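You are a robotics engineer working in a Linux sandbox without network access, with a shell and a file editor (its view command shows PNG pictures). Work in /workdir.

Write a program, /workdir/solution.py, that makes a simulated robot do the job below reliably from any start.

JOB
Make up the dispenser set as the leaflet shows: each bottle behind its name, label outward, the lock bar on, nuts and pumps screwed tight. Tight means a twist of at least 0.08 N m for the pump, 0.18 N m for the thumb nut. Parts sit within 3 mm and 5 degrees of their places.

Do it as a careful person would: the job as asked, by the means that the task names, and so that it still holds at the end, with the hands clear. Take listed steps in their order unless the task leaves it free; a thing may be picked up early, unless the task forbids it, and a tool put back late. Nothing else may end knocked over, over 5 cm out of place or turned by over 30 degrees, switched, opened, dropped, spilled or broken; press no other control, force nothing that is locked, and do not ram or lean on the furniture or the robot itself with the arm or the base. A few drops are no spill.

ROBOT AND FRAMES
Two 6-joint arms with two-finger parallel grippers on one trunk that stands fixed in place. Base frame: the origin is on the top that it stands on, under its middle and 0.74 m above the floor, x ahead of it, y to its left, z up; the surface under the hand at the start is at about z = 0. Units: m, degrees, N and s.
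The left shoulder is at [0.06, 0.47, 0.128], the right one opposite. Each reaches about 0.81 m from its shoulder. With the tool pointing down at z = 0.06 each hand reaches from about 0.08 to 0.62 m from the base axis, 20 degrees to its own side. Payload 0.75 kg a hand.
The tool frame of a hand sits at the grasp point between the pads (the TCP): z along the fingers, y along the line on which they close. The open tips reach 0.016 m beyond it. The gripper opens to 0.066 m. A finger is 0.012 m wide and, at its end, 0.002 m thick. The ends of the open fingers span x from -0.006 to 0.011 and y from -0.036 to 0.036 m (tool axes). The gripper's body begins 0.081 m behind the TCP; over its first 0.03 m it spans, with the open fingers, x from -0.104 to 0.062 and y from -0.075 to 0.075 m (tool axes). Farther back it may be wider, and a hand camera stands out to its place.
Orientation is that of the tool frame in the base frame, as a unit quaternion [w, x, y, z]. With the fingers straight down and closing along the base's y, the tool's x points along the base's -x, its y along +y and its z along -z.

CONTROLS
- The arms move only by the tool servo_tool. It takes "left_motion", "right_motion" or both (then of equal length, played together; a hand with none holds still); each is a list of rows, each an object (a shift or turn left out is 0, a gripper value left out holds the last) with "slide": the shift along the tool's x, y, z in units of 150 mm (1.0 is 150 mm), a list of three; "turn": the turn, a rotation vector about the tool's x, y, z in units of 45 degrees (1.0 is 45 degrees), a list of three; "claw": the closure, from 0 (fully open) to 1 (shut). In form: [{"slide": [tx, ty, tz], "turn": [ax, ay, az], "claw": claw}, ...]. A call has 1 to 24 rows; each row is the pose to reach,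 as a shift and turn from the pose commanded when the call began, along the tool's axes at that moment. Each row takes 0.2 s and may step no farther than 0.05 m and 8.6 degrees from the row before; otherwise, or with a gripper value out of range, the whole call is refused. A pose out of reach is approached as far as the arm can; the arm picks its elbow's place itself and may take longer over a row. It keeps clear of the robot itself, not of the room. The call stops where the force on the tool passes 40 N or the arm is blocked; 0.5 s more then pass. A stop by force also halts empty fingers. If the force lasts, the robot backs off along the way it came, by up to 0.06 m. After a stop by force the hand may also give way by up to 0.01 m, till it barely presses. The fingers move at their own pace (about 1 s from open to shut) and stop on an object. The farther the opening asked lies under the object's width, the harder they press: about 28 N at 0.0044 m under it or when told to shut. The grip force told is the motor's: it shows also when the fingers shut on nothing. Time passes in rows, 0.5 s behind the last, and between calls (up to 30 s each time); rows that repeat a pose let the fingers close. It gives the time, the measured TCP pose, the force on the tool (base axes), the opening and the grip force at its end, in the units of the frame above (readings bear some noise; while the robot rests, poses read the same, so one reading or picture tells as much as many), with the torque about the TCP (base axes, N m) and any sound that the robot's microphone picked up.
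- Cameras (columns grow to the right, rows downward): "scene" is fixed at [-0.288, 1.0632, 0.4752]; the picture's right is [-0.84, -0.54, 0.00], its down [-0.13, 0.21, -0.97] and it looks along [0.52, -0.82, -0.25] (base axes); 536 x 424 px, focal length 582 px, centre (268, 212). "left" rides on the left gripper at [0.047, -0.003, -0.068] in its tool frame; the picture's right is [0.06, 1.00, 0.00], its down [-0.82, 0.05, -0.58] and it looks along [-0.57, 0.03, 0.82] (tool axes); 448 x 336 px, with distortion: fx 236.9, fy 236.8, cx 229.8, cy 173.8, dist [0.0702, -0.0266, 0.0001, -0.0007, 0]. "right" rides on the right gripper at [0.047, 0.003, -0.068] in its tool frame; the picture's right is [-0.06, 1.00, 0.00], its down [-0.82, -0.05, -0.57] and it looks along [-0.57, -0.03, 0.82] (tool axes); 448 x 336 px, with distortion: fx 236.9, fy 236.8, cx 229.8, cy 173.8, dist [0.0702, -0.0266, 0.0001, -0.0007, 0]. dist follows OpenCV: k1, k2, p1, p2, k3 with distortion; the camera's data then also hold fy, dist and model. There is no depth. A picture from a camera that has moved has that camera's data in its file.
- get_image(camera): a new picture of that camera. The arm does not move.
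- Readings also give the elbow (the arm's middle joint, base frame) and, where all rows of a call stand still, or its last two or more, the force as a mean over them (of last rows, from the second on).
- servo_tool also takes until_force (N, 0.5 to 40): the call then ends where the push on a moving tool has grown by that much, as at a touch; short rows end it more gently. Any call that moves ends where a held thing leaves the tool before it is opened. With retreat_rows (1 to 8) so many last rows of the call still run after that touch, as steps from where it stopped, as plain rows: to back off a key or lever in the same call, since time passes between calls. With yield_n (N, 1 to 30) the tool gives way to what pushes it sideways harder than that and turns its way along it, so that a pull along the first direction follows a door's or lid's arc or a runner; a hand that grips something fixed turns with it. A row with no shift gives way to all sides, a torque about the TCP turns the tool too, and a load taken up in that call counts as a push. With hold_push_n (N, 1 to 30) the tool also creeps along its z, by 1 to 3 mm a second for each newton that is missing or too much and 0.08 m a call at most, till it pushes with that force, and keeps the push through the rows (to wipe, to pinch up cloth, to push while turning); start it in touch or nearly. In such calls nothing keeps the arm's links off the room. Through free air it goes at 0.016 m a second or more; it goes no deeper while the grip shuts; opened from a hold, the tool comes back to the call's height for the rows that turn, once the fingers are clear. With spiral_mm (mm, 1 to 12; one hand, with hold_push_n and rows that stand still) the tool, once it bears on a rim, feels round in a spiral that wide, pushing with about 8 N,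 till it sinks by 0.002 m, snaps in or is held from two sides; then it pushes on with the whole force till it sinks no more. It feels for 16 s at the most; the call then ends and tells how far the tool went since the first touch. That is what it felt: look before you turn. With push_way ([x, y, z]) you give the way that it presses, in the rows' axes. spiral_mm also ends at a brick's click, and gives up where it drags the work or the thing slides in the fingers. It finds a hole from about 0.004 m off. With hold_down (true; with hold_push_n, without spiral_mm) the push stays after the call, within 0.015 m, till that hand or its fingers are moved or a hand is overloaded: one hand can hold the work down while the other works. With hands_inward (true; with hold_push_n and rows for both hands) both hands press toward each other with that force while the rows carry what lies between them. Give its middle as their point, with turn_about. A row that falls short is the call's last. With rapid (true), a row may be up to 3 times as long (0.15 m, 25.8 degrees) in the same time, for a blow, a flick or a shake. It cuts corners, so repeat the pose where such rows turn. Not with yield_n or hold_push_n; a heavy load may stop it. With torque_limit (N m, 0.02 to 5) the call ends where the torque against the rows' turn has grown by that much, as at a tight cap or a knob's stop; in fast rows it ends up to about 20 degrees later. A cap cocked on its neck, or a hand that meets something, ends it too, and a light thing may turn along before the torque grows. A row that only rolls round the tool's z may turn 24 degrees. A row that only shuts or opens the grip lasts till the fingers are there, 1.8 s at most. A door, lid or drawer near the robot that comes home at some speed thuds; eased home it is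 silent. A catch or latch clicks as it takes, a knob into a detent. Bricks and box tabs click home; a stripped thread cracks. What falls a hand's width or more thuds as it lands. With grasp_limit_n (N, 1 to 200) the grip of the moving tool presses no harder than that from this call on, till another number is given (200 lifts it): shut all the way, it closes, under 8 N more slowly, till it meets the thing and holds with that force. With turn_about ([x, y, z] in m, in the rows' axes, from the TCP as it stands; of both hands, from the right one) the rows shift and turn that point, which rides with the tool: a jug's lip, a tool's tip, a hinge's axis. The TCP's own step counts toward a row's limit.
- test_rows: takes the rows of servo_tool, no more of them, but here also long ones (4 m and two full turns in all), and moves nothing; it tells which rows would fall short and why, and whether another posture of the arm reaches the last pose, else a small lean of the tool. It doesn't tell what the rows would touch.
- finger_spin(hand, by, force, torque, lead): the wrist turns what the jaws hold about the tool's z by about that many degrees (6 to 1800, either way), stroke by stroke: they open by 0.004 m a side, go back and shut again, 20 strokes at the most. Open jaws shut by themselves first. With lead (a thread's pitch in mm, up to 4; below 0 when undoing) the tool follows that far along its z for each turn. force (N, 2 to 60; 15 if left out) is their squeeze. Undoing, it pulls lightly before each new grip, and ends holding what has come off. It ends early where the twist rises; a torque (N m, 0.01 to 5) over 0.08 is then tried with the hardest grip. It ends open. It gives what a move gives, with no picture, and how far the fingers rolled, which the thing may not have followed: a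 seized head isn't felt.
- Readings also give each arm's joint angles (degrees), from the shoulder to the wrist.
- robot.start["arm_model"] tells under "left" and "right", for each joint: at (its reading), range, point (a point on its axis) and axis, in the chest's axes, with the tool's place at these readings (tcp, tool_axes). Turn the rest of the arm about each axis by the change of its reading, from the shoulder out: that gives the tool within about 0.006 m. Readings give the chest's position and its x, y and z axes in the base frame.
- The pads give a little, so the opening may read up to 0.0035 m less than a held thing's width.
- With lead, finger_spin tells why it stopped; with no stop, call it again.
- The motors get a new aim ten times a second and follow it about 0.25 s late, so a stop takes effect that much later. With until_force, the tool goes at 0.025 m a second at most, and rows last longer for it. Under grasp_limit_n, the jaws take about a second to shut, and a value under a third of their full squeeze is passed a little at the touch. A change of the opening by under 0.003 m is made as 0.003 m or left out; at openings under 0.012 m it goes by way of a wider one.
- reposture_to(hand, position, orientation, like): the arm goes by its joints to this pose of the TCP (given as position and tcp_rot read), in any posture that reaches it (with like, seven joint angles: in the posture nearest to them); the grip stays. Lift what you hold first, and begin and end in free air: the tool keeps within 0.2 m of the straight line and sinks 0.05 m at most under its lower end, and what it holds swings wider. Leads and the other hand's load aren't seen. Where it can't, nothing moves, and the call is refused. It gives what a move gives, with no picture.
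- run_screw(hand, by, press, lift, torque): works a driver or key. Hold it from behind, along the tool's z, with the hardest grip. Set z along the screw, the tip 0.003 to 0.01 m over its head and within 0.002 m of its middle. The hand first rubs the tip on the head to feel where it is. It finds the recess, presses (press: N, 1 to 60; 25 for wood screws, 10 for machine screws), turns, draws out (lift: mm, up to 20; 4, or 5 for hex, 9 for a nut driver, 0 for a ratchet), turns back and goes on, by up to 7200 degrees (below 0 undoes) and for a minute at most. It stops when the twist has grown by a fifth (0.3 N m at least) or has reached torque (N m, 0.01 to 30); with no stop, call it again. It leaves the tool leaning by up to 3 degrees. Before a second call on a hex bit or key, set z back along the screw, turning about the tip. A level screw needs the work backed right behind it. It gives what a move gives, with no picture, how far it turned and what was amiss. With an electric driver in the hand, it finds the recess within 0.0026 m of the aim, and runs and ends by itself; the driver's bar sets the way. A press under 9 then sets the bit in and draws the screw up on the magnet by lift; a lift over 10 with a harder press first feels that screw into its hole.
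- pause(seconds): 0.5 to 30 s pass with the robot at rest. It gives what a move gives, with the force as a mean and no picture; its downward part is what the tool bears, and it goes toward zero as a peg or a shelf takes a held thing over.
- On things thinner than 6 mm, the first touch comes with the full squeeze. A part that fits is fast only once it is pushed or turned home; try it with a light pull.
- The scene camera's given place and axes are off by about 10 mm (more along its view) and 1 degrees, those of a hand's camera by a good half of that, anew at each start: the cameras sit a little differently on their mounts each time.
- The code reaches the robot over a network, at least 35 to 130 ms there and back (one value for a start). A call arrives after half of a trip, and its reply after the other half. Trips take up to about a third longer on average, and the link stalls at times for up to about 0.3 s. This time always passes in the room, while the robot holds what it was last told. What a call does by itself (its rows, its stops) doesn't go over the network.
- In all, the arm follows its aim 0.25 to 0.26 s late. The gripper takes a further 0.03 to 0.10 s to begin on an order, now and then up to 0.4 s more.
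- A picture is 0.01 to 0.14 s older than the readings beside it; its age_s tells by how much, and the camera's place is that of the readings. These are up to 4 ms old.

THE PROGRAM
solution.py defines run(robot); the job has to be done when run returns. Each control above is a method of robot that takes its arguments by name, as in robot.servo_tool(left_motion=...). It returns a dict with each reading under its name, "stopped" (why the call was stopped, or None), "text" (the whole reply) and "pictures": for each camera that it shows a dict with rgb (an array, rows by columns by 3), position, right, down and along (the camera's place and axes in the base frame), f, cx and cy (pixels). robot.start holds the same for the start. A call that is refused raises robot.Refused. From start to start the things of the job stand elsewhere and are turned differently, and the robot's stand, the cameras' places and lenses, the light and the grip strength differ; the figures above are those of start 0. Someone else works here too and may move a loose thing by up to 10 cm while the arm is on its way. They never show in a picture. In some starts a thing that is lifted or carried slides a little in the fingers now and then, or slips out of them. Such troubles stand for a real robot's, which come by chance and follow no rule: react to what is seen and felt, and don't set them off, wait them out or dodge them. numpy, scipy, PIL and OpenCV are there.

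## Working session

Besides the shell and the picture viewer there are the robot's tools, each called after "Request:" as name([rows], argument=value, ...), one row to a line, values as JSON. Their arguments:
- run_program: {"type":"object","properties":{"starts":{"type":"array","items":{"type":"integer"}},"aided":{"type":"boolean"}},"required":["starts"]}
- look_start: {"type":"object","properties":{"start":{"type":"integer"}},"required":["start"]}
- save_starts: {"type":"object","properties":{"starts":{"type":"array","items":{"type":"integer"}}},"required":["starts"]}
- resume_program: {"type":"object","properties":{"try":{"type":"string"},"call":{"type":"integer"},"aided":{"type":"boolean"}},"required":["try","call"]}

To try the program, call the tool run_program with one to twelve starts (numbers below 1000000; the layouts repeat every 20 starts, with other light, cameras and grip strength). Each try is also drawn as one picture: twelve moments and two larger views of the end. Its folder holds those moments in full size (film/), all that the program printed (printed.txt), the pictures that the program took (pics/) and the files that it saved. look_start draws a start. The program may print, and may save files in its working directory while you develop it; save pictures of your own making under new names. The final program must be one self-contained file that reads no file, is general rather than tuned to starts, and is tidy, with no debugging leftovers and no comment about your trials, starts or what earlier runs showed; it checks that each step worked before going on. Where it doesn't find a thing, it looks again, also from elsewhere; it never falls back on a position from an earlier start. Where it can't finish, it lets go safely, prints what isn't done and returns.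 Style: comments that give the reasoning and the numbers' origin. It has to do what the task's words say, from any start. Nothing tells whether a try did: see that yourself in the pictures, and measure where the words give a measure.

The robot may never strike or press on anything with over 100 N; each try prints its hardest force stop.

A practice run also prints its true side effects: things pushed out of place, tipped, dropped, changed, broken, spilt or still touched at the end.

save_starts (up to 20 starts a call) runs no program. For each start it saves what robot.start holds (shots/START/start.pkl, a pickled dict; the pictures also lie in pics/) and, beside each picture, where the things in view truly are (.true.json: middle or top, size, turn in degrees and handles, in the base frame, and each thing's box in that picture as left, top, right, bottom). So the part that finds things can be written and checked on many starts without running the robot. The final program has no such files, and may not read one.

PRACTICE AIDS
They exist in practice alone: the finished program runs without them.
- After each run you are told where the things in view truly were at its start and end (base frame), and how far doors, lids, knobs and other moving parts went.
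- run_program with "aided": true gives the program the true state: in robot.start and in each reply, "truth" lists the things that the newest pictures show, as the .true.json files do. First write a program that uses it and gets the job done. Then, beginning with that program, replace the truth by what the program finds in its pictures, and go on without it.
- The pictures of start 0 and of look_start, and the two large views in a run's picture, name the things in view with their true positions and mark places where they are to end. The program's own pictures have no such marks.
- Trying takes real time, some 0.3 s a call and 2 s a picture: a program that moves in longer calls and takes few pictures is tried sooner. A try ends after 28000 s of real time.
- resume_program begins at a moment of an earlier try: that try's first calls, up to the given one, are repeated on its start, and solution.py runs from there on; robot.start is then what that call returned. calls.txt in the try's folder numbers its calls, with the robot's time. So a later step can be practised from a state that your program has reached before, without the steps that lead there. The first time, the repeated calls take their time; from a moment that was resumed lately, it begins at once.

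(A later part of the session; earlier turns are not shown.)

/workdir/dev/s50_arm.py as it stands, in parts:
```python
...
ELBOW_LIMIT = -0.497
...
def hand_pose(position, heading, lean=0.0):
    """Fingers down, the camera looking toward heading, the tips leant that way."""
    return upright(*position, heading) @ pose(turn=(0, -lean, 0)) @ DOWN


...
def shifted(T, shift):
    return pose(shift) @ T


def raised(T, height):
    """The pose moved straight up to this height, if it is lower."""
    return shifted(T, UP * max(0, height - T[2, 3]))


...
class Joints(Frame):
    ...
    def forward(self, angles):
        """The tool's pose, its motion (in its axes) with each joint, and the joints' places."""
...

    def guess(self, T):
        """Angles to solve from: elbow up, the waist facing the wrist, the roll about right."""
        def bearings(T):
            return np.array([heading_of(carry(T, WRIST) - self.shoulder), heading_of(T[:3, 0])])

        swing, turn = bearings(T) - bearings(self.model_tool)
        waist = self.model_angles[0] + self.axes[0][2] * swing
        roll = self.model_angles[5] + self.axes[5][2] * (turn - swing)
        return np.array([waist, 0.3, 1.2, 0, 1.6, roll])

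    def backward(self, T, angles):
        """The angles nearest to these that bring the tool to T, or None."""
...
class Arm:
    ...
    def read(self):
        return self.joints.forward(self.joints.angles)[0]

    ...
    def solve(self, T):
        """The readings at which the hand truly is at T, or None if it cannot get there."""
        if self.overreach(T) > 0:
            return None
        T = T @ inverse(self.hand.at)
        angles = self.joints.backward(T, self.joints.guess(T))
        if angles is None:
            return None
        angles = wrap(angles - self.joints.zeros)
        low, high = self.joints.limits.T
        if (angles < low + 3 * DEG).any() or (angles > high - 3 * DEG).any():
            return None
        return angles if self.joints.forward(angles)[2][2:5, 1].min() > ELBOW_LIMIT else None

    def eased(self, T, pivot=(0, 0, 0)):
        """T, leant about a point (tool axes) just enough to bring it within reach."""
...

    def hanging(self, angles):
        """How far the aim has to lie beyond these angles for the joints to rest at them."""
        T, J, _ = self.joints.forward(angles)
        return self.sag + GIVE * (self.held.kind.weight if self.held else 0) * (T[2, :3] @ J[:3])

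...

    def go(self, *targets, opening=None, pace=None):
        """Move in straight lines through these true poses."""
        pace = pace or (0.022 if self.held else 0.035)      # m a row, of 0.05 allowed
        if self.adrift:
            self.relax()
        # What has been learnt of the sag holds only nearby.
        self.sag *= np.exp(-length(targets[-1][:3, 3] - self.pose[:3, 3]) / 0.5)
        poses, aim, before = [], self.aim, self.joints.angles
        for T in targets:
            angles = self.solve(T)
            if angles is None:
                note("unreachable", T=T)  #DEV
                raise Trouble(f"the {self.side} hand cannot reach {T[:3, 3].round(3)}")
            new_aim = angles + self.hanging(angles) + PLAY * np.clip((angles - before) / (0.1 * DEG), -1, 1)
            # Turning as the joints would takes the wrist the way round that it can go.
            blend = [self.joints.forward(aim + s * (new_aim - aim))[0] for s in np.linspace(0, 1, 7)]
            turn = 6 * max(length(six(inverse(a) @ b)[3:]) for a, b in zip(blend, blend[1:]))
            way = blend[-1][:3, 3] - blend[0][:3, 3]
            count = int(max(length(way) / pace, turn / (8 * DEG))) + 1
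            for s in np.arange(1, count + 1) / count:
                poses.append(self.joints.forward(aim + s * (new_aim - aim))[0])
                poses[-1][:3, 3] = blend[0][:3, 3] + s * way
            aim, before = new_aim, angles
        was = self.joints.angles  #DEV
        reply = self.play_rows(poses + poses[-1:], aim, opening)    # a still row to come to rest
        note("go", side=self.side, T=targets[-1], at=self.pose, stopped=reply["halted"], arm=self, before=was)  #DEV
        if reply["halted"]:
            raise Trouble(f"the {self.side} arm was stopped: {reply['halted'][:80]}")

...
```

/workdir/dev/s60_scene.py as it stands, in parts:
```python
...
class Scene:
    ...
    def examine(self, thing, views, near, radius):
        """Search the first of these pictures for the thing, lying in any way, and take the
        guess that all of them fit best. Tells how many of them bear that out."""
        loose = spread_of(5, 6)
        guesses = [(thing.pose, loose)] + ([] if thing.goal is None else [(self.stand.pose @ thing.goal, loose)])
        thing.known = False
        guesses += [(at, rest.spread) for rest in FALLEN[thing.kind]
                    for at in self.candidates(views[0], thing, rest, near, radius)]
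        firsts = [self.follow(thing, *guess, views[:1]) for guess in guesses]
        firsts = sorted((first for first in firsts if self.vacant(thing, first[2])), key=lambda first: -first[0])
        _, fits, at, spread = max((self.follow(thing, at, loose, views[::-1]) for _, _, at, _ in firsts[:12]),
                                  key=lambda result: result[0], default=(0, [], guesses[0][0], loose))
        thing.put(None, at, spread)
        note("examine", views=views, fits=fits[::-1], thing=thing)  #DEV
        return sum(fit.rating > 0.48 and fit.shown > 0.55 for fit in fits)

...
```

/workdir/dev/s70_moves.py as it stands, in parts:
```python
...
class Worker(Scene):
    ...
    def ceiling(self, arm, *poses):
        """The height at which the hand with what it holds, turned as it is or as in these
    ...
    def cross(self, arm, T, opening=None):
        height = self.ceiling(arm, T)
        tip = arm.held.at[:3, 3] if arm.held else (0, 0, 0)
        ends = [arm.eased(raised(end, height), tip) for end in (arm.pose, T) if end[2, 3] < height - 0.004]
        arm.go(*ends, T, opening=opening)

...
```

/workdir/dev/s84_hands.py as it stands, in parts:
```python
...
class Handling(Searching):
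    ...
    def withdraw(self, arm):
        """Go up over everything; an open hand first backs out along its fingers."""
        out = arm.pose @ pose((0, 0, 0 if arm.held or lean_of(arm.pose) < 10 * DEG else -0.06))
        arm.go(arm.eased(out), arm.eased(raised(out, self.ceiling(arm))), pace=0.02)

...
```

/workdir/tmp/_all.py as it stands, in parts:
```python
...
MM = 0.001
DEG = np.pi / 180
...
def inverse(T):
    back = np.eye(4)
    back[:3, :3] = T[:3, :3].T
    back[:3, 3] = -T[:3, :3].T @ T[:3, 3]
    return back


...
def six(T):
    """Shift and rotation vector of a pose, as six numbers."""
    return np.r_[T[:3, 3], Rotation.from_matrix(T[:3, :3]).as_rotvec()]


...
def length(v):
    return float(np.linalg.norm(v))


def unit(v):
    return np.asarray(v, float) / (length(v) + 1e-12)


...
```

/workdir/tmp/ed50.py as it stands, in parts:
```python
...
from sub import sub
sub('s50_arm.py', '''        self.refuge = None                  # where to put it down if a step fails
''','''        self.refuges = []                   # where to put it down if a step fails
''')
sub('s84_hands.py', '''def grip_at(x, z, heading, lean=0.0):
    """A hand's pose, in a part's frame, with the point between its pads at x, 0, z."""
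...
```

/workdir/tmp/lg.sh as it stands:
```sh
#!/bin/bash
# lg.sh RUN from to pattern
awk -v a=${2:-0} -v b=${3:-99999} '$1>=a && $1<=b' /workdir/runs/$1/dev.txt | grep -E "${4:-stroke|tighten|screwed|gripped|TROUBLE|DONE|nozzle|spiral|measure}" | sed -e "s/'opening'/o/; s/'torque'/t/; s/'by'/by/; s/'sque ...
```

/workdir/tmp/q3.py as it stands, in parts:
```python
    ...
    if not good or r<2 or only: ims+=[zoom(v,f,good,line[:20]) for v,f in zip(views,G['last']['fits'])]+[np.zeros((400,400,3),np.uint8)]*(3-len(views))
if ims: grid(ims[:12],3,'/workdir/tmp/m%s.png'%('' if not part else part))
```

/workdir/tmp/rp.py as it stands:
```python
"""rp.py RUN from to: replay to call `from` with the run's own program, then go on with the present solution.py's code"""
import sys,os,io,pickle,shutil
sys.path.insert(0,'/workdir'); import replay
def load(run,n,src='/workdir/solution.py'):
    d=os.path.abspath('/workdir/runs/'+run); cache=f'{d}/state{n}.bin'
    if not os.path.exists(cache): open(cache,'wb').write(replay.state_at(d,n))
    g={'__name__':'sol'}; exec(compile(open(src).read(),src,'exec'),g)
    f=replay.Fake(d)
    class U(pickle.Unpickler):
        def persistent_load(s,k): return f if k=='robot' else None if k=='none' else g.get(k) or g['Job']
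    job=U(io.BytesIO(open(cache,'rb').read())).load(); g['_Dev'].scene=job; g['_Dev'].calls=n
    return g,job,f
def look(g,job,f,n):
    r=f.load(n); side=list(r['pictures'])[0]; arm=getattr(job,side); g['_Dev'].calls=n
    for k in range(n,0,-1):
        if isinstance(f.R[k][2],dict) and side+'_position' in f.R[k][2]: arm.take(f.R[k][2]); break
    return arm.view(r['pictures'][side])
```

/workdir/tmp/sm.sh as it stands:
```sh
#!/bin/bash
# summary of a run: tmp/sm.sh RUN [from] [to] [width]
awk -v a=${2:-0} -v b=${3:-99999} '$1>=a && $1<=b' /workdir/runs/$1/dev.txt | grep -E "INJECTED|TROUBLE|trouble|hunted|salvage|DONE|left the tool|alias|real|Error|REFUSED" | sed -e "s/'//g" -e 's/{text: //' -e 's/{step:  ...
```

```bash
cd /workdir && sed -i 's/fit.rating > 0.48 and fit.shown > 0.55/fit.rating > 0.48 and fit.shown > 0.5/' dev/s60_scene.py && bash tmp/lg.sh 050_start200 547 556 "." 330 | head -24; python3 - <<'E'
import pickle,glob,numpy as np
L=pickle.load(open('runs/050_start200/log.pkl','rb'))['replies']
for n in range(549,555):
    name,k,r=L[n]
    if isinstance(r,dict) and 'right_elbow' in r: print(n,name,r['right_position'],r['right_elbow'],r['right_joint angles'],r['stopped'])
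# lowest elbow y in all runs
for d in sorted(glob.glob('runs/04[6-9]*')+glob.glob('runs/050*')):
    try: L=pickle.load(open(d+'/log.pkl','rb'))['replies']
    except: continue
    e=[(r['right_elbow'][1],n,r['right_position'],r['stopped']) for n,(a,k,r) in enumerate(L) if isinstance(r,dict) and 'right_elbow' in r]
    print(d,[(round(x[0],3),x[1],x[2],(x[3] or '')[:60]) for x in sorted(e)[:1]])
E
```

```text
547 r go [451.0 -351.1 173.4] hd 6 lean 12 off [-0.4 -1.7 -10.3] [-0.1 1.3 -0.5] F [6.6 1.4 0.7] lag [0.5 -1.4 -0.2 -0.4 0.2 0.3] mv [13.4 -1.9 2.8 -12.4 -5.9 69.9] 
548    examine pump [162.6 -2.9 120.7] yaw 8.0 tilt 0.1 r0.00/v0.0 r0.00/v0.0 r0.00/v0.0 r0.00/v0.0
549 r go [292.3 -355.0 205.6] hd 85 lean 12 off [-2.1 -0.2 -6.3] [-0.6 1.3 0.6] F [3.5 2.1 2.3] lag [-0.2 -0.3 -0.2 0.1 -0.3 0.0] mv [0.2 -25.3 19.3 13.6 13.2 -82.1] 
550    examine pump [238.3 -272.0 15.3] yaw 172.2 tilt 88.7 r0.51/v0.7
551 r go [200.6 -230.3 149.7] hd -35 lean 12 off [-0.2 -0.8 -5.3] [-0.5 0.6 -0.3] F [1.2 0.5 2.4] lag [0.3 -0.3 -0.0 -0.4 0.3 0.3] mv [49.7 10.4 1.3 -22.9 -5.0 174.9] 
552    examine pump [162.6 -2.9 120.7] yaw 8.0 tilt 0.1 r0.00/v0.0 r0.00/v0.0
553 CALL servo_tool {} t 1220.1 the right upper arm leant on something, up to 36 N | hardest press of base, trunk or arm so far: 35 N | stops so far: 1 | stopped in row 6 (right hand): the arm was blocked (upper arm on something outside); the commanded pose is now the measured one
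553 r go [227.4 -464.9 205.6] hd 32 lean 12 off [-23.8 187.2 1.2] [-5.6 6.1 -51.2] F [-0.2 -2.3 -2.6] lag [0.0 -0.0 -0.0 -0.0 0.0 0.0] mv [-9.2 -9.4 -4.1 5.3 13.1 -28.2] stopped in row 6 (right hand): the arm was blocked (upper arm on something outside); the commanded pose is now the measured one
553 TROUBLE {text: the right arm was stopped: stopped in row 6 (right hand): the arm was blocked (upper arm on something outsi}
554 CALL reposture_to {hand: right, position: [0.2096015117120672, -0.29039716318545317, 0.20671855283748736], orientation: [0.06702794744721682, 0.15303326884865426, 0.982188611864418, -0.08598606637331539], like: [59.39291168976601, -19.90169834150277, 0.0, 115.40639249046866, -10.742209026679296, 90.88102420744039, 77.5037600
554 unreachable {T: [203.7 -277.7 211.7] yaw 161.1 tilt 7.3}
554 TROUBLE {text: the right hand cannot reach [ 0.204 -0.278  0.212]}
554 unreachable {T: [203.9 -277.5 211.7] yaw 161.1 tilt 7.4}
554 TROUBLE {text: the right hand cannot reach [ 0.204 -0.277  0.212]}
554 unreachable {T: [203.9 -277.5 211.7] yaw 161.1 tilt 7.4}
554 TROUBLE {text: the right hand cannot reach [ 0.204 -0.277  0.212]}
554 unreachable {T: [203.9 -277.5 211.7] yaw 161.1 tilt 7.4}
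554 TROUBLE {text: the right hand cannot reach [ 0.204 -0.277  0.212]}
554 unreachable {T: [203.9 -277.5 211.7] yaw 161.1 tilt 7.4}
554 TROUBLE {text: the right hand cannot reach [ 0.204 -0.277  0.212]}
554 unreachable {T: [203.9 -277.5 211.7] yaw 161.1 tilt 7.4}
554 TROUBLE {text: the right hand cannot reach [ 0.204 -0.277  0.212]}
554 unreachable {T: [203.9 -277.5 211.7] yaw 161.1 tilt 7.4}
554 TROUBLE {text: the right hand cannot reach [ 0.204 -0.277  0.212]}
549 servo_tool [0.2848, -0.3686, 0.1935] [0.0099, -0.4871, 0.4291] [18.9, -21.2, 0.0, 118.3, 6.7, 82.7, -69.2] None
551 servo_tool [0.2077, -0.242, 0.1452] [0.061, -0.4668, 0.4339] [68.5, -10.6, 0.0, 119.6, -16.1, 77.7, 105.6] None
553 servo_tool [0.2096, -0.2904, 0.2067] [0.036, -0.51, 0.43] [59.4, -19.9, 0.0, 115.4, -10.7, 90.9, 77.5] stopped in row 6 (right hand): the arm was blocked (upper arm on something outside); the commanded pose is now the measured one
554 reposture_to [0.2098, -0.2902, 0.2062] [0.0369, -0.5089, 0.4309] [59.4, -19.8, 0.0, 115.4, -10.8, 90.9, 77.5] None
runs/046_start100 [(-0.475, 54, [0.2548, -0.1708, 0.2468], '')]
runs/046_start101 [(-0.476, 66, [0.2536, -0.1568, 0.2562], '')]
runs/046_start102 [(-0.473, 69, [0.2585, -0.158, 0.259], '')]
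runs/046_start105 [(-0.471, 65, [0.263, -0.1631, 0.2568], '')]
runs/046_start106 [(-0.48, 460, [0.2869, -0.2908, 0.2024], '')]
runs/046_start107 [(-0.487, 539, [0.2891, -0.3313, 0.2011], '')]
runs/047_start1 [(-0.491, 257, [0.2393, -0.3983, 0.201], '')]
runs/047_start10 [(-0.496, 280, [0.2, -0.4111, 0.2035], '')]
runs/047_start3 [(-0.498, 243, [0.2023, -0.4045, 0.2019], '')]
runs/047_start4 [(-0.494, 250, [0.1933, -0.4047, 0.2032], '')]
runs/047_start8 [(-0.496, 236, [0.206, -0.4034, 0.2022], '')]
runs/047_start9 [(-0.491, 236, [0.2022, -0.3997, 0.205], '')]
runs/048_start101 [(-0.493, 256, [0.0975, -0.1975, 0.2078], '')]
runs/048_start102 [(-0.468, 4, [0.3261, -0.3222, 0.238], '')]
runs/048_start105 [(-0.496, 215, [0.2163, -0.4025, 0.2164], '')]
runs/048_start106 [(-0.49, 131, [0.2198, -0.2283, 0.3291], '')]
runs/048_start13 [(-0.497, 233, [0.2221, -0.3989, 0.2199], '')]
runs/048_start14 [(-0.497, 219, [0.222, -0.3861, 0.2233], '')]
runs/049_start100 [(-0.481, 716, [0.2394, -0.2155, 0.1946], '')]
runs/049_start102 [(-0.495, 872, [0.2152, -0.2457, 0.2633], '')]
runs/050_start200 [(-0.51, 553, [0.2096, -0.2904, 0.2067], 'stopped in row 6 (right hand): the arm was blocked (upper ar')]
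runs/050_start201 [(-0.492, 649, [0.2242, -0.2396, 0.2605], '')]
runs/050_start202 [(-0.493, 504, [0.2191, -0.2477, 0.261], '')]
runs/050_start203 [(-0.496, 609, [0.259, -0.2946, 0.2599], '')]
runs/050_start204 [(-0.49, 544, [0.2772, -0.3456, 0.2031], '')]
runs/050_start205 [(-0.484, 563, [0.2282, -0.2479, 0.2614], '')]
runs/050_start206 [(-0.49, 559, [0.3187, -0.3606, 0.1952], '')]
runs/050_start207 [(-0.486, 564, [0.2895, -0.3311, 0.2043], '')]
runs/050_start208 [(-0.494, 230, [0.2955, -0.3018, 0.1972], '')]
runs/050_start209 [(-0.477, 49, [0.2518, -0.1569, 0.2652], '')]
```

```bash
cd /workdir && python3 - <<'E'
import sys; sys.path.insert(0,'/workdir/tmp'); from sub import sub
sub('s50_arm.py','''        return angles if self.joints.forward(angles)[2][2:5, 1].min() > ELBOW_LIMIT else None
''','''        return angles if self.joints.rightmost(angles) > ELBOW_LIMIT else None
''',
'''    def guess(self, T):''','''    def rightmost(self, angles):
        """The least y of elbow and wrist."""
        return self.forward(angles)[2][2:5, 1].min()

    def guess(self, T):''',
'''    def hanging(self, angles):''','''    def outwards(self, T):
        """T and poses ever farther from the shoulder, for which the elbow folds back less."""
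        out = unit((T[:3, 3] - self.joints.shoulder) * (1, 1, 0))
        return (shifted(T, way * out) for way in np.arange(0, 0.1, 0.004))

    def aloft(self, T, height, pivot=(0, 0, 0)):
        """A pose in reach that is at least so high, and as nearly over T as can be."""
        T = self.eased(raised(T, height), pivot)
        return next((P for P in self.outwards(T) if self.solve(P) is not None), T)

    def skirting(self, T, angles, limit):
        """A pose on the way (near these angles), moved out till the elbow keeps to a limit."""
        for P in self.outwards(T):
            angles = self.joints.backward(P, angles)
            if angles is None or self.joints.rightmost(angles) > limit - 1 * MM:
                return P
        return T

    def hanging(self, angles):''',
'''            for s in np.arange(1, count + 1) / count:
                poses.append(self.joints.forward(aim + s * (new_aim - aim))[0])
                poses[-1][:3, 3] = blend[0][:3, 3] + s * way
''','''            limit = min(ELBOW_LIMIT, self.joints.rightmost(aim), self.joints.rightmost(new_aim))
            for s in np.arange(1, count + 1) / count:
                between = aim + s * (new_aim - aim)
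                row = self.joints.forward(between)[0]
                row[:3, 3] = blend[0][:3, 3] + s * way
                poses.append(self.skirting(row, between, limit))
''')
sub('s70_moves.py','ends = [arm.eased(raised(end, height), tip) for end','ends = [arm.aloft(end, height, tip) for end')
sub('s84_hands.py','arm.go(arm.eased(out), arm.eased(raised(out, self.ceiling(arm))), pace=0.02)','arm.go(arm.aloft(out, 0), arm.aloft(out, self.ceiling(arm)), pace=0.02)')
E
python3 build.py; cat > tmp/x5.py <<'E'
from rp import *
import numpy as np,time
g,job,f=load('050_start200',552); globals().update({k:v for k,v in g.items() if k not in ('look','load')})
for a in job.arms: a.idle=[.11,.11]
arm=job.right
def fake(poses,aim,opening=None,**k):
    q=arm.aim; last=arm.joints.forward(q)[0]
    for P in poses:
        q=arm.joints.backward(P,q); print((P[:3,3]*1000).round(),round(arm.joints.rightmost(q),4),'step',round(length(P[:3,3]-last[:3,3]),3),round(length(six(inverse(last)@P)[3:])/DEG,1)); last=P
    raise SystemExit
arm.play_rows=fake
t=time.time()
try: job.cross(arm,hand_pose((.2274,-.4649,.2056),32*DEG,12*DEG))
except SystemExit: print(time.time()-t)
E
cd tmp; python3 x5.py; rm -f v???.jpg
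```

```text
2473 lines
[ 208. -241.  178.] -0.4765 step 0.031 0.7
[ 209. -267.  180.] -0.4961 step 0.026 7.9
[ 222. -278.  183.] -0.4969 step 0.018 7.8
[ 239. -291.  185.] -0.4969 step 0.021 7.7
[ 258. -307.  187.] -0.4954 step 0.025 7.7
[ 273. -333.  190.] -0.4968 step 0.029 7.7
[ 282. -365.  192.] -0.4976 step 0.034 7.7
[ 271. -407.  194.] -0.4977 step 0.043 7.8
[ 215. -450.  197.] -0.4876 step 0.071 7.8
[ 215. -476.  199.] -0.4852 step 0.026 8.0
[ 215. -476.  199.] -0.4852 step 0.0 0.0
0.09060072898864746
```

```bash
cd /workdir && python3 - <<'E'
s=open('dev/s50_arm.py').read()
a=s.index("            # Turning as the joints would takes"); b=s.index("            aim, before = new_aim, angles")
s=s[:a]+"            poses += self.leg(aim, new_aim, pace)\n"+s[b:]
s=s.replace('''    def go(self, *targets''','''    def leg(self, start, end, pace):
        """Read poses from one set of angles to another, in a straight line if the wall allows."""
        # Turning as the joints would takes the wrist the way round that it can go.
        blend = [self.joints.forward(start + s * (end - start))[0] for s in np.linspace(0, 1, 7)]
        turn = 6 * max(length(six(inverse(a) @ b)[3:]) for a, b in zip(blend, blend[1:]))
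        way = blend[-1][:3, 3] - blend[0][:3, 3]
        limit = min(ELBOW_LIMIT, self.joints.rightmost(start), self.joints.rightmost(end))
        fewest = int(max(length(way) / pace, turn / (8 * DEG))) + 1
        for count in range(fewest, 4 * fewest + 1, fewest):
            poses = blend[:1]
            for s in np.arange(1, count + 1) / count:
                angles = start + s * (end - start)
                T = self.joints.forward(angles)[0]
                T[:3, 3] = blend[0][:3, 3] + s * way
                poses.append(self.skirting(T, angles, limit))
            if all(length((b - a)[:3, 3]) < 0.045 for a, b in zip(poses, poses[1:])):
                break
        return poses[1:]

    def go(self, *targets''')
open('dev/s50_arm.py','w').write(s)
E
python3 build.py; cd tmp; python3 x5.py; rm -f v???.jpg
```

```text
2482 lines
[ 208. -241.  178.] -0.4765 step 0.031 0.7
[ 208. -254.  179.] -0.4863 step 0.013 4.0
[ 209. -267.  180.] -0.4961 step 0.013 3.9
[ 217. -271.  181.] -0.4948 step 0.009 3.9
[ 222. -278.  183.] -0.4969 step 0.009 3.9
[ 232. -283.  184.] -0.4954 step 0.01 3.9
[ 239. -291.  185.] -0.4969 step 0.011 3.9
[ 246. -300.  186.] -0.4979 step 0.012 3.9
[ 258. -307.  187.] -0.4954 step 0.013 3.8
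[ 263. -321.  189.] -0.498 step 0.015 3.8
[ 273. -333.  190.] -0.4968 step 0.015 3.8
[ 279. -348.  191.] -0.4969 step 0.016 3.8
[ 282. -365.  192.] -0.4976 step 0.018 3.9
[ 281. -385.  193.] -0.4978 step 0.02 3.9
[ 271. -407.  194.] -0.4977 step 0.024 3.9
[ 242. -431.  196.] -0.4977 step 0.038 3.9
[ 215. -450.  197.] -0.4876 step 0.033 3.9
[ 215. -463.  198.] -0.4701 step 0.013 4.0
[ 215. -476.  199.] -0.4852 step 0.013 4.0
[ 215. -476.  199.] -0.4852 step 0.0 0.0
0.20615267753601074
```

Request:
run_program(starts=[210,211,212,213,214,215,216,217,218,219])

```text
start 210: the program ran to its end; ended at 1320 s after 815 calls; force stops 0; side effects: none; picture: runs/051_start210/film.png
truly, at the start (base frame, m): dispenser stand middle [0.338, -0.039, 0.064], turned -170.0 degrees; shampoo bottle middle [0.362, 0.378, 0.068], turned -90.0 degrees; conditioner bottle middle [0.462, 0.378, 0.068], turned -90.0 degrees; body wash bottle middle [0.262, 0.377, 0.068], turned -90.0 degrees; lock bar middle [0.358, -0.202, 0.024], turned 3.0 degrees; pump middle [0.271, -0.296, 0.074], turned -87.0 degrees; pump middle [0.356, -0.292, 0.074], turned -87.0 degrees; pump middle [0.44, -0.273, 0.074], turned -15.0 degrees; thumb nut middle [0.312, 0.292, 0.016], turned 0.0 degrees; thumb nut middle [0.412, 0.293, 0.016], turned 0.0 degrees; blue bottle tray middle [0.362, 0.343, 0.007], turned -90.0 degrees; blue pump tray middle [0.36, -0.247, 0.047], turned -87.0 degrees; dispenser leaflet middle [0.632, 0.118, 0.133], turned -90.0 degrees
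truly, at the end (base frame, m): dispenser stand middle [0.22, 0.008, 0.064], turned -169.0 degrees; shampoo bottle middle [0.285, 0.02, 0.074], turned -171.0 degrees; conditioner bottle middle [0.22, 0.008, 0.074], turned -171.0 degrees; body wash bottle middle [0.156, -0.005, 0.074], turned -171.0 degrees; lock bar middle [0.22, 0.007, 0.112], turned 11.0 degrees; pump middle [0.158, 0.001, 0.1], turned 158.0 degrees; pump middle [0.22, 0.014, 0.1], turned -172.0 degrees; pump middle [0.286, 0.026, 0.1], turned 174.0 degrees; thumb nut middle [0.34, 0.03, 0.125], turned -58.0 degrees; thumb nut middle [0.101, -0.015, 0.125], turned -133.0 degrees; blue pump tray middle [0.36, -0.247, 0.047], turned -87.0 degrees; blue bottle tray middle [0.362, 0.343, 0.007], turned -90.0 degrees; dispenser leaflet middle [0.632, 0.118, 0.133], turned -90.0 degrees
The dispenser set is made up.

start 211: the program ran to its end; ended at 1044 s after 573 calls; force stops 0; side effects: none; picture: runs/051_start211/film.png
truly, at the start (base frame, m): dispenser stand middle [0.333, 0.039, 0.064], turned 179.0 degrees; shampoo bottle middle [0.34, 0.354, 0.068], turned -90.0 degrees; conditioner bottle middle [0.44, 0.355, 0.068], turned -90.0 degrees; body wash bottle middle [0.24, 0.354, 0.068], turned -90.0 degrees; lock bar middle [0.353, -0.176, 0.024], turned 15.0 degrees; pump middle [0.289, -0.287, 0.074], turned -75.0 degrees; pump middle [0.371, -0.264, 0.074], turned -75.0 degrees; thumb nut middle [0.29, 0.269, 0.016], turned 0.0 degrees; thumb nut middle [0.39, 0.269, 0.016], turned 0.0 degrees; blue pump tray middle [0.365, -0.219, 0.047], turned -75.0 degrees; blue bottle tray middle [0.34, 0.319, 0.007], turned -90.0 degrees; dispenser leaflet middle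 [0.7, 0.0, 0.133], turned -94.0 degrees
truly, at the end (base frame, m): dispenser stand middle [0.213, 0.023, 0.064], turned -163.0 degrees; shampoo bottle middle [0.276, 0.043, 0.074], turned -162.0 degrees; body wash bottle middle [0.15, 0.003, 0.074], turned -163.0 degrees; lock bar middle [0.213, 0.022, 0.112], turned 17.0 degrees; pump middle [0.289, -0.287, 0.074], turned -75.0 degrees; pump middle [0.37, -0.264, 0.074], turned -75.0 degrees; pump middle [0.275, 0.049, 0.106], turned -171.0 degrees; thumb nut middle [0.329, 0.06, 0.125], turned -68.0 degrees; thumb nut middle [0.097, -0.013, 0.125], turned -78.0 degrees; blue pump tray middle [0.365, -0.219, 0.047], turned -75.0 degrees; blue bottle tray middle [0.34, 0.319, 0.007], turned -90.0 degrees; spindle middle [0.295, 0.64, 0.056], turned 0.0 degrees; divider middle [0.185, 0.643, 0.044], turned -90.0 degrees; spindle middle [0.295, 0.69, 0.056], turned 0.0 degrees
Gave up, as the right hand cannot reach [0.275 0.043 0.152]. Not done: the pump of the shampoo bottle, the pump of the conditioner bottle, the pump of the body wash bottle.

start 212: the program ran to its end; ended at 1437 s after 826 calls; force stops 0; side effects: none; picture: runs/051_start212/film.png
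truly, at the start (base frame, m): dispenser stand middle [0.32, 0.081, 0.064], turned 144.0 degrees; shampoo bottle middle [0.371, 0.352, 0.068], turned -89.0 degrees; conditioner bottle middle [0.471, 0.355, 0.068], turned -89.0 degrees; body wash bottle middle [0.271, 0.35, 0.068], turned -89.0 degrees; lock bar middle [0.346, -0.211, 0.024], turned 10.0 degrees; pump middle [0.273, -0.316, 0.074], turned -80.0 degrees; pump middle [0.356, -0.301, 0.074], turned -80.0 degrees; pump middle [0.44, -0.286, 0.074], turned -80.0 degrees; thumb nut middle [0.323, 0.266, 0.016], turned 1.0 degrees; thumb nut middle [0.423, 0.269, 0.016], turned 1.0 degrees; blue bottle tray middle [0.372, 0.317, 0.007], turned -89.0 degrees; blue pump tray middle [0.354, -0.255, 0.047], turned -80.0 degrees; dispenser leaflet middle [0.667, -0.104, 0.133], turned -97.0 degrees
truly, at the end (base frame, m): dispenser stand middle [0.23, 0.015, 0.064], turned -166.0 degrees; shampoo bottle middle [0.294, 0.03, 0.074], turned -168.0 degrees; conditioner bottle middle [0.23, 0.015, 0.074], turned -168.0 degrees; body wash bottle middle [0.166, -0.001, 0.074], turned -168.0 degrees; lock bar middle [0.23, 0.015, 0.112], turned 14.0 degrees; pump middle [0.166, 0.006, 0.1], turned 177.0 degrees; pump middle [0.227, 0.021, 0.1], turned -152.0 degrees; pump middle [0.293, 0.037, 0.1], turned -167.0 degrees; thumb nut middle [0.349, 0.044, 0.125], turned -70.0 degrees; thumb nut middle [0.112, -0.014, 0.125], turned -71.0 degrees; blue pump tray middle [0.354, -0.256, 0.047], turned -80.0 degrees; blue bottle tray middle [0.372, 0.317, 0.007], turned -89.0 degrees; spindle middle [0.295, 0.64, 0.056], turned 0.0 degrees; spindle middle [0.295, 0.69, 0.056], turned 0.0 degrees; dispenser leaflet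 middle [0.667, -0.104, 0.133], turned -97.0 degrees
The dispenser set is made up.

start 213: the program ran to its end; ended at 1234 s after 714 calls; force stops 0; side effects: none; picture: runs/051_start213/film.png
truly, at the start (base frame, m): dispenser stand middle [0.312, 0.069, 0.064], turned 39.0 degrees; shampoo bottle middle [0.367, 0.349, 0.068], turned -93.0 degrees; conditioner bottle middle [0.467, 0.344, 0.068], turned -93.0 degrees; body wash bottle middle [0.267, 0.353, 0.068], turned -93.0 degrees; lock bar middle [0.346, -0.184, 0.024], turned 8.0 degrees; pump middle [0.268, -0.286, 0.074], turned -82.0 degrees; pump middle [0.352, -0.274, 0.074], turned -82.0 degrees; pump middle [0.436, -0.263, 0.074], turned -82.0 degrees; thumb nut middle [0.313, 0.266, 0.016], turned -3.0 degrees; thumb nut middle [0.413, 0.262, 0.016], turned -3.0 degrees; blue bottle tray middle [0.365, 0.314, 0.007], turned -93.0 degrees; blue pump tray middle [0.352, -0.229, 0.047], turned -82.0 degrees; dispenser leaflet middle [0.697, -0.014, 0.133], turned -104.0 degrees
truly, at the end (base frame, m): dispenser stand middle [0.21, 0.012, 0.064], turned 9.0 degrees; shampoo bottle middle [0.145, 0.002, 0.074], turned 7.0 degrees; conditioner bottle middle [0.21, 0.012, 0.074], turned 7.0 degrees; body wash bottle middle [0.275, 0.023, 0.074], turned 8.0 degrees; lock bar middle [0.21, 0.012, 0.112], turned 9.0 degrees; pump middle [0.275, 0.016, 0.1], turned 1.0 degrees; pump middle [0.211, 0.006, 0.1], turned 8.0 degrees; pump middle [0.145, -0.004, 0.1], turned 6.0 degrees; thumb nut middle [0.33, 0.031, 0.125], turned -76.0 degrees; thumb nut middle [0.089, -0.006, 0.125], turned -89.0 degrees; blue pump tray middle [0.352, -0.229, 0.047], turned -82.0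 degrees; blue bottle tray middle [0.365, 0.314, 0.007], turned -93.0 degrees
The dispenser set is made up.

start 214: the program ran to its end; ended at 1284 s after 717 calls; force stops 0; side effects: none; picture: runs/051_start214/film.png
truly, at the start (base frame, m): dispenser stand middle [0.323, -0.001, 0.064], turned -33.0 degrees; shampoo bottle middle [0.341, 0.388, 0.068], turned -89.0 degrees; conditioner bottle middle [0.441, 0.39, 0.068], turned -89.0 degrees; body wash bottle middle [0.241, 0.387, 0.068], turned -89.0 degrees; lock bar middle [0.372, -0.184, 0.024], turned 0.0 degrees; pump middle [0.28, -0.274, 0.074], turned -90.0 degrees; pump middle [0.365, -0.274, 0.074], turned -90.0 degrees; pump middle [0.453, -0.293, 0.074], turned -114.0 degrees; thumb nut middle [0.292, 0.303, 0.016], turned 1.0 degrees; thumb nut middle [0.392, 0.304, 0.016], turned 1.0 degrees; blue pump tray middle [0.372, -0.229, 0.047], turned -90.0 degrees; blue bottle tray middle [0.341, 0.354, 0.007], turned -89.0 degrees; dispenser leaflet middle [0.69, 0.081, 0.133], turned -83.0 degrees
truly, at the end (base frame, m): dispenser stand middle [0.223, 0.003, 0.064], turned 10.0 degrees; shampoo bottle middle [0.158, -0.009, 0.074], turned 8.0 degrees; conditioner bottle middle [0.222, 0.003, 0.074], turned 9.0 degrees; body wash bottle middle [0.287, 0.015, 0.074], turned 8.0 degrees; lock bar middle [0.223, 0.003, 0.112], turned 10.0 degrees; pump middle [0.287, 0.008, 0.1], turned -5.0 degrees; pump middle [0.217, -0.001, 0.1], turned -51.0 degrees; pump middle [0.157, -0.015, 0.1], turned -6.0 degrees; thumb nut middle [0.102, -0.019, 0.125], turned -79.0 degrees; thumb nut middle [0.343, 0.025, 0.125], turned -88.0 degrees; blue pump tray middle [0.372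, -0.229, 0.047], turned -90.0 degrees; blue bottle tray middle [0.341, 0.354, 0.007], turned -89.0 degrees
The dispenser set is made up.

start 215: the program ran to its end; ended at 1467 s after 903 calls; force stops 0; side effects: none; picture: runs/051_start215/film.png
truly, at the start (base frame, m): dispenser stand middle [0.349, 0.014, 0.064], turned -178.0 degrees; shampoo bottle middle [0.377, 0.351, 0.068], turned -97.0 degrees; conditioner bottle middle [0.476, 0.338, 0.068], turned -97.0 degrees; body wash bottle middle [0.278, 0.364, 0.068], turned -97.0 degrees; lock bar middle [0.359, -0.166, 0.024], turned -2.0 degrees; pump middle [0.264, -0.252, 0.074], turned -92.0 degrees; pump middle [0.349, -0.255, 0.074], turned -92.0 degrees; pump middle [0.434, -0.259, 0.074], turned -92.0 degrees; thumb nut middle [0.316, 0.273, 0.016], turned -7.0 degrees; thumb nut middle [0.415, 0.26, 0.016], turned -7.0 degrees; blue pump tray middle [0.357, -0.211, 0.047], turned -92.0 degrees; blue bottle tray middle [0.372, 0.317, 0.007], turned -97.0 degrees; dispenser leaflet middle [0.685, 0.061, 0.133], turned -86.0 degrees
truly, at the end (base frame, m): dispenser stand middle [0.224, 0.015, 0.064], turned -164.0 degrees; shampoo bottle middle [0.287, 0.032, 0.074], turned -164.0 degrees; conditioner bottle middle [0.224, 0.014, 0.074], turned -165.0 degrees; body wash bottle middle [0.161, -0.003, 0.074], turned -166.0 degrees; lock bar middle [0.224, 0.015, 0.112], turned 16.0 degrees; pump middle [0.161, 0.003, 0.1], turned 178.0 degrees; pump middle [0.222, 0.021, 0.1], turned -165.0 degrees; pump middle [0.285, 0.038, 0.1], turned -160.0 degrees; thumb nut middle [0.342, 0.047, 0.125], turned -80.0 degrees; thumb nut middle [0.107, -0.018, 0.125],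 turned -78.0 degrees; blue pump tray middle [0.357, -0.211, 0.047], turned -92.0 degrees; blue bottle tray middle [0.372, 0.317, 0.007], turned -97.0 degrees; spindle middle [0.295, 0.64, 0.056], turned 0.0 degrees; divider middle [0.185, 0.643, 0.044], turned -90.0 degrees; spindle middle [0.295, 0.69, 0.056], turned 0.0 degrees; divider middle [0.185, 0.691, 0.044], turned -90.0 degrees
The dispenser set is made up.

start 216: the program ran to its end; ended at 1286 s after 758 calls; force stops 0; side effects: none; picture: runs/051_start216/film.png
truly, at the start (base frame, m): dispenser stand middle [0.326, 0.08, 0.064], turned 7.0 degrees; shampoo bottle middle [0.347, 0.359, 0.068], turned -70.0 degrees; conditioner bottle middle [0.441, 0.393, 0.068], turned -70.0 degrees; body wash bottle middle [0.253, 0.324, 0.068], turned -70.0 degrees; lock bar middle [0.341, -0.143, 0.024], turned 12.0 degrees; pump middle [0.271, -0.25, 0.074], turned -78.0 degrees; pump middle [0.354, -0.232, 0.074], turned -78.0 degrees; pump middle [0.437, -0.214, 0.074], turned -78.0 degrees; thumb nut middle [0.33, 0.261, 0.016], turned 20.0 degrees; thumb nut middle [0.423, 0.296, 0.016], turned 20.0 degrees; blue bottle tray middle [0.359, 0.326, 0.007], turned -70.0 degrees; blue pump tray middle [0.351, -0.187, 0.047], turned -78.0 degrees; dispenser leaflet middle [0.689, 0.027, 0.133], turned -94.0 degrees
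truly, at the end (base frame, m): dispenser stand middle [0.218, 0.019, 0.064], turned 14.0 degrees; shampoo bottle middle [0.154, 0.003, 0.074], turned 13.0 degrees; conditioner bottle middle [0.218, 0.019, 0.074], turned 12.0 degrees; body wash bottle middle [0.282, 0.036, 0.074], turned 12.0 degrees; lock bar middle [0.219, 0.019, 0.112], turned 14.0 degrees; pump middle [0.219, 0.013, 0.1], turned 12.0 degrees; pump middle [0.28, 0.029, 0.1], turned -13.0 degrees; pump middle [0.155, -0.003, 0.1], turned 12.0 degrees; thumb nut middle [0.336, 0.05, 0.125], turned -97.0 degrees; thumb nut middle [0.1, -0.011, 0.125], turned -47.0 degrees; blue pump tray middle [0.351, -0.187, 0.047], turned -78.0 degrees; blue bottle tray middle [0.359, 0.326, 0.007], turned -70.0 degrees
The dispenser set is made up.

start 217: the program ran to its end; ended at 1323 s after 790 calls; force stops 0; side effects: none; picture: runs/051_start217/film.png
truly, at the start (base frame, m): dispenser stand middle [0.315, 0.015, 0.064], turned 75.0 degrees; shampoo bottle middle [0.38, 0.346, 0.068], turned -94.0 degrees; conditioner bottle middle [0.48, 0.34, 0.068], turned -94.0 degrees; body wash bottle middle [0.28, 0.352, 0.068], turned -94.0 degrees; lock bar middle [0.388, -0.198, 0.024], turned 0.0 degrees; pump middle [0.296, -0.288, 0.074], turned -90.0 degrees; pump middle [0.381, -0.288, 0.074], turned -90.0 degrees; pump middle [0.466, -0.289, 0.074], turned -90.0 degrees; thumb nut middle [0.325, 0.264, 0.016], turned -4.0 degrees; thumb nut middle [0.424, 0.258, 0.016], turned -4.0 degrees; blue pump tray middle [0.388, -0.243, 0.047], turned -90.0 degrees; blue bottle tray middle [0.378, 0.311, 0.007], turned -94.0 degrees; dispenser leaflet middle [0.677, 0.099,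 0.133], turned -89.0 degrees
truly, at the end (base frame, m): dispenser stand middle [0.225, 0.013, 0.064], turned 10.0 degrees; shampoo bottle middle [0.16, 0.0, 0.074], turned 10.0 degrees; conditioner bottle middle [0.225, 0.013, 0.074], turned 10.0 degrees; body wash bottle middle [0.289, 0.024, 0.074], turned 8.0 degrees; lock bar middle [0.224, 0.013, 0.112], turned 10.0 degrees; pump middle [0.289, 0.018, 0.1], turned -8.0 degrees; pump middle [0.22, 0.008, 0.1], turned -46.0 degrees; pump middle [0.161, -0.006, 0.1], turned 10.0 degrees; thumb nut middle [0.105, -0.009, 0.125], turned -81.0 degrees; thumb nut middle [0.345, 0.035, 0.125], turned -77.0 degrees; blue pump tray middle [0.388, -0.244, 0.047], turned -90.0 degrees; blue bottle tray middle [0.378, 0.311, 0.007], turned -94.0 degrees; spindle middle [0.295, 0.64, 0.056], turned 0.0 degrees; divider middle [0.185, 0.643, 0.044], turned -90.0 degrees; spindle middle [0.295, 0.69, 0.056], turned 0.0 degrees; dispenser leaflet middle [0.677, 0.099, 0.133], turned -89.0 degrees
The dispenser set is made up.

start 218: the program ran to its end; ended at 1396 s after 813 calls; force stops 0; side effects: none; picture: runs/051_start218/film.png
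truly, at the start (base frame, m): dispenser stand middle [0.433, 0.025, 0.064], turned 70.0 degrees; shampoo bottle middle [0.362, 0.36, 0.068], turned -88.0 degrees; conditioner bottle middle [0.462, 0.363, 0.068], turned -88.0 degrees; body wash bottle middle [0.262, 0.356, 0.068], turned -88.0 degrees; lock bar middle [0.348, -0.204, 0.024], turned 5.0 degrees; pump middle [0.265, -0.302, 0.074], turned -85.0 degrees; pump middle [0.349, -0.295, 0.074], turned -85.0 degrees; thumb nut middle [0.315, 0.273, 0.016], turned 2.0 degrees; thumb nut middle [0.415, 0.277, 0.016], turned 2.0 degrees; blue bottle tray middle [0.364, 0.325, 0.007], turned -88.0 degrees; blue pump tray middle [0.352, -0.249, 0.047], turned -85.0 degrees; dispenser leaflet middle [0.647, -0.031, 0.133], turned -95.0 degrees
truly, at the end (base frame, m): dispenser stand middle [0.227, 0.025, 0.064], turned 13.0 degrees; shampoo bottle middle [0.162, 0.01, 0.074], turned 11.0 degrees; conditioner bottle middle [0.226, 0.025, 0.074], turned 11.0 degrees; body wash bottle middle [0.291, 0.039, 0.074], turned 14.0 degrees; lock bar middle [0.226, 0.024, 0.112], turned 12.0 degrees; pump middle [0.162, 0.004, 0.1], turned -5.0 degrees; pump middle [0.291, 0.033, 0.105], turned -1.0 degrees; pump middle [0.226, 0.018, 0.1], turned -5.0 degrees; thumb nut middle [0.346, 0.051, 0.125], turned -77.0 degrees; thumb nut middle [0.108, -0.002, 0.125], turned -67.0 degrees; blue pump tray middle [0.352, -0.249, 0.047], turned -85.0 degrees; blue bottle tray middle [0.363, 0.325, 0.007], turned -88.0 degrees
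Gave up, as the right hand cannot reach [0.283 0.043 0.152]. Not done: the pump of the body wash bottle.

start 219: the program ran to its end; ended at 1392 s after 827 calls; force stops 0; side effects: none; picture: runs/051_start219/film.png
truly, at the start (base frame, m): dispenser stand middle [0.417, 0.026, 0.064], turned 96.0 degrees; shampoo bottle middle [0.352, 0.341, 0.068], turned -87.0 degrees; conditioner bottle middle [0.452, 0.346, 0.068], turned -87.0 degrees; body wash bottle middle [0.252, 0.337, 0.068], turned -87.0 degrees; lock bar middle [0.368, -0.25, 0.024], turned 6.0 degrees; pump middle [0.285, -0.348, 0.074], turned -84.0 degrees; pump middle [0.37, -0.34, 0.074], turned -84.0 degrees; pump middle [0.455, -0.332, 0.074], turned -84.0 degrees; thumb nut middle [0.306, 0.254, 0.016], turned 3.0 degrees; thumb nut middle [0.406, 0.259, 0.016], turned 3.0 degrees; blue pump tray middle [0.372, -0.294, 0.047], turned -84.0 degrees; blue bottle tray middle [0.354, 0.306, 0.007], turned -87.0 degrees; dispenser leaflet middle [0.691, -0.048, 0.133], turned -100.0 degrees
truly, at the end (base frame, m): dispenser stand middle [0.207, 0.003, 0.064], turned 11.0 degrees; shampoo bottle middle [0.142, -0.009, 0.074], turned 9.0 degrees; conditioner bottle middle [0.207, 0.003, 0.074], turned 9.0 degrees; body wash bottle middle [0.272, 0.016, 0.074], turned 9.0 degrees; lock bar middle [0.208, 0.004, 0.112], turned 10.0 degrees; pump middle [0.206, -0.003, 0.1], turned -6.0 degrees; pump middle [0.272, 0.009, 0.1], turned 0.0 degrees; pump middle [0.143, -0.015, 0.1], turned 9.0 degrees; thumb nut middle [0.087, -0.019, 0.125], turned -70.0 degrees; thumb nut middle [0.327, 0.026, 0.125], turned -53.0 degrees; blue pump tray middle [0.372, -0.295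, 0.047], turned -84.0 degrees; blue bottle tray middle [0.354, 0.306, 0.007], turned -87.0 degrees
The dispenser set is made up.
```

```bash
cd /workdir; for s in 210 211 212 213 214 215 216 217 218 219; do echo "== $s"; bash tmp/sm.sh 051_start$s 0 9999 170 | grep -v DONE | uniq -c -f1 | head -24; done
```

```text
== 210
      1 815 real 976 cpu 118
== 211
      1 336 TROUBLE the stand is no longer where it was seen}
      1 357 hunted thumb nut, at: [392.7 266.9 3.3] yaw 4.5 tilt 2.8}
      1 499 TROUBLE the right hand cannot reach [0.276 0.044 0.155]}
      1 508 TROUBLE "it cannot be seen where a pumps nozzle points"}
      1 515 TROUBLE the right hand cannot reach [0.276 0.043 0.151]}
      7 523 TROUBLE the right hand cannot reach [0.275 0.043 0.152]}
      1 573 real 757 cpu 99
== 212
      1  25 trouble the left arm was stopped: left hand out of reach, approached as far as the arm can}
      1 487 TROUBLE the right hand cannot reach [0.289 0.037 0.155]}
      1 497 TROUBLE "it cannot be seen where a pumps nozzle points"}
      1 516 TROUBLE something is in the way of the right hand}
      2 528 TROUBLE "it cannot be seen where a pumps nozzle points"}
      1 546 TROUBLE the right hand cannot reach [0.29  0.034 0.154]}
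      2 554 TROUBLE the right hand cannot reach [0.291 0.034 0.153]}
      1 826 real 1074 cpu 135
== 213
      1 714 real 927 cpu 118
== 214
      1  26 trouble the left arm was stopped: left hand out of reach, approached as far as the arm can}
      1 717 real 941 cpu 112
== 215
      1  21 CALL servo_tool {} t 38.8 stopped in row 13 (left hand): the held thing left the tool; the commanded pose is now the measured one
      1  21 l go [97.4 -21.2 66.0] hd -0 lean 0 off [-0.8 5.6 -1.3] [0.5 -0.3 -0.1] F [0.2 0.0 -0.3] lag [-0.2 -0.1 0.2 0.1 -0.1 -0.1] mv [15.6 -1.0 1.7 -0.1 -0.7 15.7] stopped i
      1  23 trouble the left arm was stopped: stopped in row 13 (left hand): the held thing left the tool; the commanded pose }
      1  25 alias {matches: [0.5128, 0.3127, 0.8191]}
      1  35 CALL servo_tool {} t 66.8 stopped in row 4 (right hand): the held thing left the tool; the commanded pose is now the measured one
      1  35 r go [64.4 -20.2 66.0] hd -0 lean 0 off [-1.9 0.1 -4.5] [-0.3 -0.5 0.3] F [0.1 -0.2 0.9] lag [-0.2 0.1 -0.2 0.2 0.1 0.0] mv [8.4 -0.2 0.6 1.7 0.1 4.1] stopped in row 
      1  36 REFUSED reposture_to it found no way there; nothing moved
      1  38 trouble the right arm was stopped: stopped in row 4 (right hand): the held thing left the tool; the commanded pose }
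      1  39 REFUSED reposture_to it found no way there; nothing moved
      1  43 alias {matches: [0.564, 0.3738, 0.8579]}
      1  59 trouble the right arm was stopped: right hand out of reach, approached as far as the arm can}
      1 903 real 1083 cpu 133
== 216
      1 223 TROUBLE the thumb nut is no longer where it was seen}
      1 678 TROUBLE the right hand cannot reach [0.28  0.038 0.155]}
      1 758 real 967 cpu 118
== 217
      1 790 real 971 cpu 130
== 218
      1  25 trouble the right arm was stopped: right hand out of reach, approached as far as the arm can}
      1 738 TROUBLE the right hand cannot reach [0.282 0.042 0.155]}
      1 746 TROUBLE the right hand cannot reach [0.282 0.042 0.152]}
      2 754 TROUBLE the right hand cannot reach [0.283 0.042 0.152]}
      6 770 TROUBLE the right hand cannot reach [0.283 0.043 0.152]}
      1 813 real 1017 cpu 125
== 219
      1  25 trouble the right arm was stopped: right hand out of reach, approached as far as the arm can}
      1 827 real 1058 cpu 130
```

```bash
cd /workdir && for s in 211 218; do echo "== $s"; grep -E "berth|dragged|zeros" runs/051_start$s/dev.txt | cut -c1-200;  grep -E "DONE|OK  stand" runs/051_start$s/dev.txt | grep -B1 DONE | cut -c1-150 | grep -v '^--'; done
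```

```text
== 211
 14 berth {'goal': '[215.0 0.0 0.0] yaw 10.0 tilt 0.0', 'spare': 0.0179}
 26 dragged {'at': '[215.3 0.3 -0.1] yaw 11.3 tilt 0.0'}
573 left zeros [0.2 0.3 -0.3 -0.1 0.1 -0.3] mount [-4.0 -4.6 0.4] sag [0.0 -0.0 -0.0 0.0 0.0 -0.0]
573 right zeros [1.3 0.7 -0.6 -2.7 -0.5 3.2] mount [8.2 3.6 -0.9] sag [0.0 -0.0 -0.0 -0.0 0.0 0.0]
  0 DONE {'step': 'finding the left camera'}
  0 DONE {'step': 'finding the right camera'}
 28    l OK  stand r0.86 m0.87 n429 c0.00 s2 [216.7 7.2 -0.1] yaw 13.4 tilt 0.4
 28 DONE {'step': 'bringing the stand within reach'}
 30    l OK  stand r0.81 m0.82 n565 c0.00 s3 [215.5 5.9 0.0] yaw 13.1 tilt 0.5
 30 DONE {'step': 'reading the names'}
 75    l OK  stand r0.73 m0.74 n501 c0.00 s1 [217.5 4.7 -0.2] yaw -166.7 tilt 0.3
 78 DONE {'step': 'the shampoo bottle'}
120    l OK  stand r0.62 m0.63 n549 c0.00 s5 [219.1 5.1 1.3] yaw -167.0 tilt 0.4
123 DONE {'step': 'the conditioner bottle'}
162    l OK  stand r0.64 m0.65 n541 c0.00 s0 [218.5 5.0 0.9] yaw -166.7 tilt 0.1
165 DONE {'step': 'the body wash bottle'}
206    r OK  stand r0.59 m0.60 n424 c0.00 s1 [218.9 4.2 1.3] yaw -166.3 tilt 0.2
206 DONE {'step': 'the lock bar'}
235    l OK  stand r0.53 m0.54 n297 c0.00 s0 [218.4 4.1 0.6] yaw -166.5 tilt 0.2
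309 DONE {'step': 'the first thumb nut'}
383    l OK  stand r0.60 m0.61 n423 c0.00 s0 [214.3 21.5 0.6] yaw -162.2 tilt 0.1
453 DONE {'step': 'the second thumb nut'}
== 218
 14 berth {'goal': '[215.0 0.0 0.0] yaw 10.0 tilt 0.0', 'spare': 0.018}
 25 dragged {'at': '[220.8 15.8 -0.0] yaw 18.5 tilt 0.0'}
 41 dragged {'at': '[220.5 3.9 0.0] yaw 9.6 tilt 0.0'}
813 left zeros [0.7 0.1 0.1 -2.9 2.6 3.5] mount [8.8 0.5 -6.9] sag [-0.0 -0.0 -0.0 0.0 -0.0 -0.0]
813 right zeros [0.4 0.1 -0.6 0.7 1.3 3.0] mount [7.4 -3.4 -3.6] sag [0.0 -0.0 -0.0 -0.0 -0.0 0.0]
  0 DONE {'step': 'finding the left camera'}
  0 DONE {'step': 'finding the right camera'}
 43    l OK  stand r0.83 m0.84 n420 c0.00 s1 [222.0 4.1 0.5] yaw 9.5 tilt 0.4
 43 DONE {'step': 'bringing the stand within reach'}
 48    r OK  stand r0.81 m0.82 n549 c0.00 s5 [223.9 2.5 0.9] yaw -170.7 tilt 0.5
 48 DONE {'step': 'reading the names'}
 84    l OK  stand r0.70 m0.71 n587 c0.00 s1 [221.7 3.4 0.7] yaw 9.2 tilt 0.3
 87 DONE {'step': 'the shampoo bottle'}
131    l OK  stand r0.70 m0.71 n318 c0.00 s0 [222.8 2.3 0.9] yaw 9.2 tilt 0.2
134 DONE {'step': 'the conditioner bottle'}
175    l OK  stand r0.60 m0.61 n609 c0.00 s2 [222.3 3.3 0.0] yaw 9.1 tilt 0.4
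178 DONE {'step': 'the body wash bottle'}
218    r OK  stand r0.69 m0.69 n406 c0.00 s2 [222.6 3.0 1.6] yaw 9.5 tilt 0.5
218 DONE {'step': 'the lock bar'}
247    l OK  stand r0.61 m0.62 n503 c0.00 s0 [221.5 2.9 0.7] yaw 9.5 tilt 0.2
355 DONE {'step': 'the first thumb nut'}
381    l OK  stand r0.53 m0.54 n431 c0.00 s0 [218.8 13.4 0.6] yaw 5.4 tilt 0.3
494 DONE {'step': 'the second thumb nut'}
535    r OK  stand r0.55 m0.55 n758 c0.00 s0 [218.5 25.0 0.4] yaw 12.3 tilt 0.3
596 DONE {'step': 'the pump of the shampoo bottle'}
631    r OK  stand r0.61 m0.61 n815 c0.00 s0 [219.3 25.8 0.4] yaw 12.7 tilt 0.3
698 DONE {'step': 'the pump of the conditioner bottle'}
```

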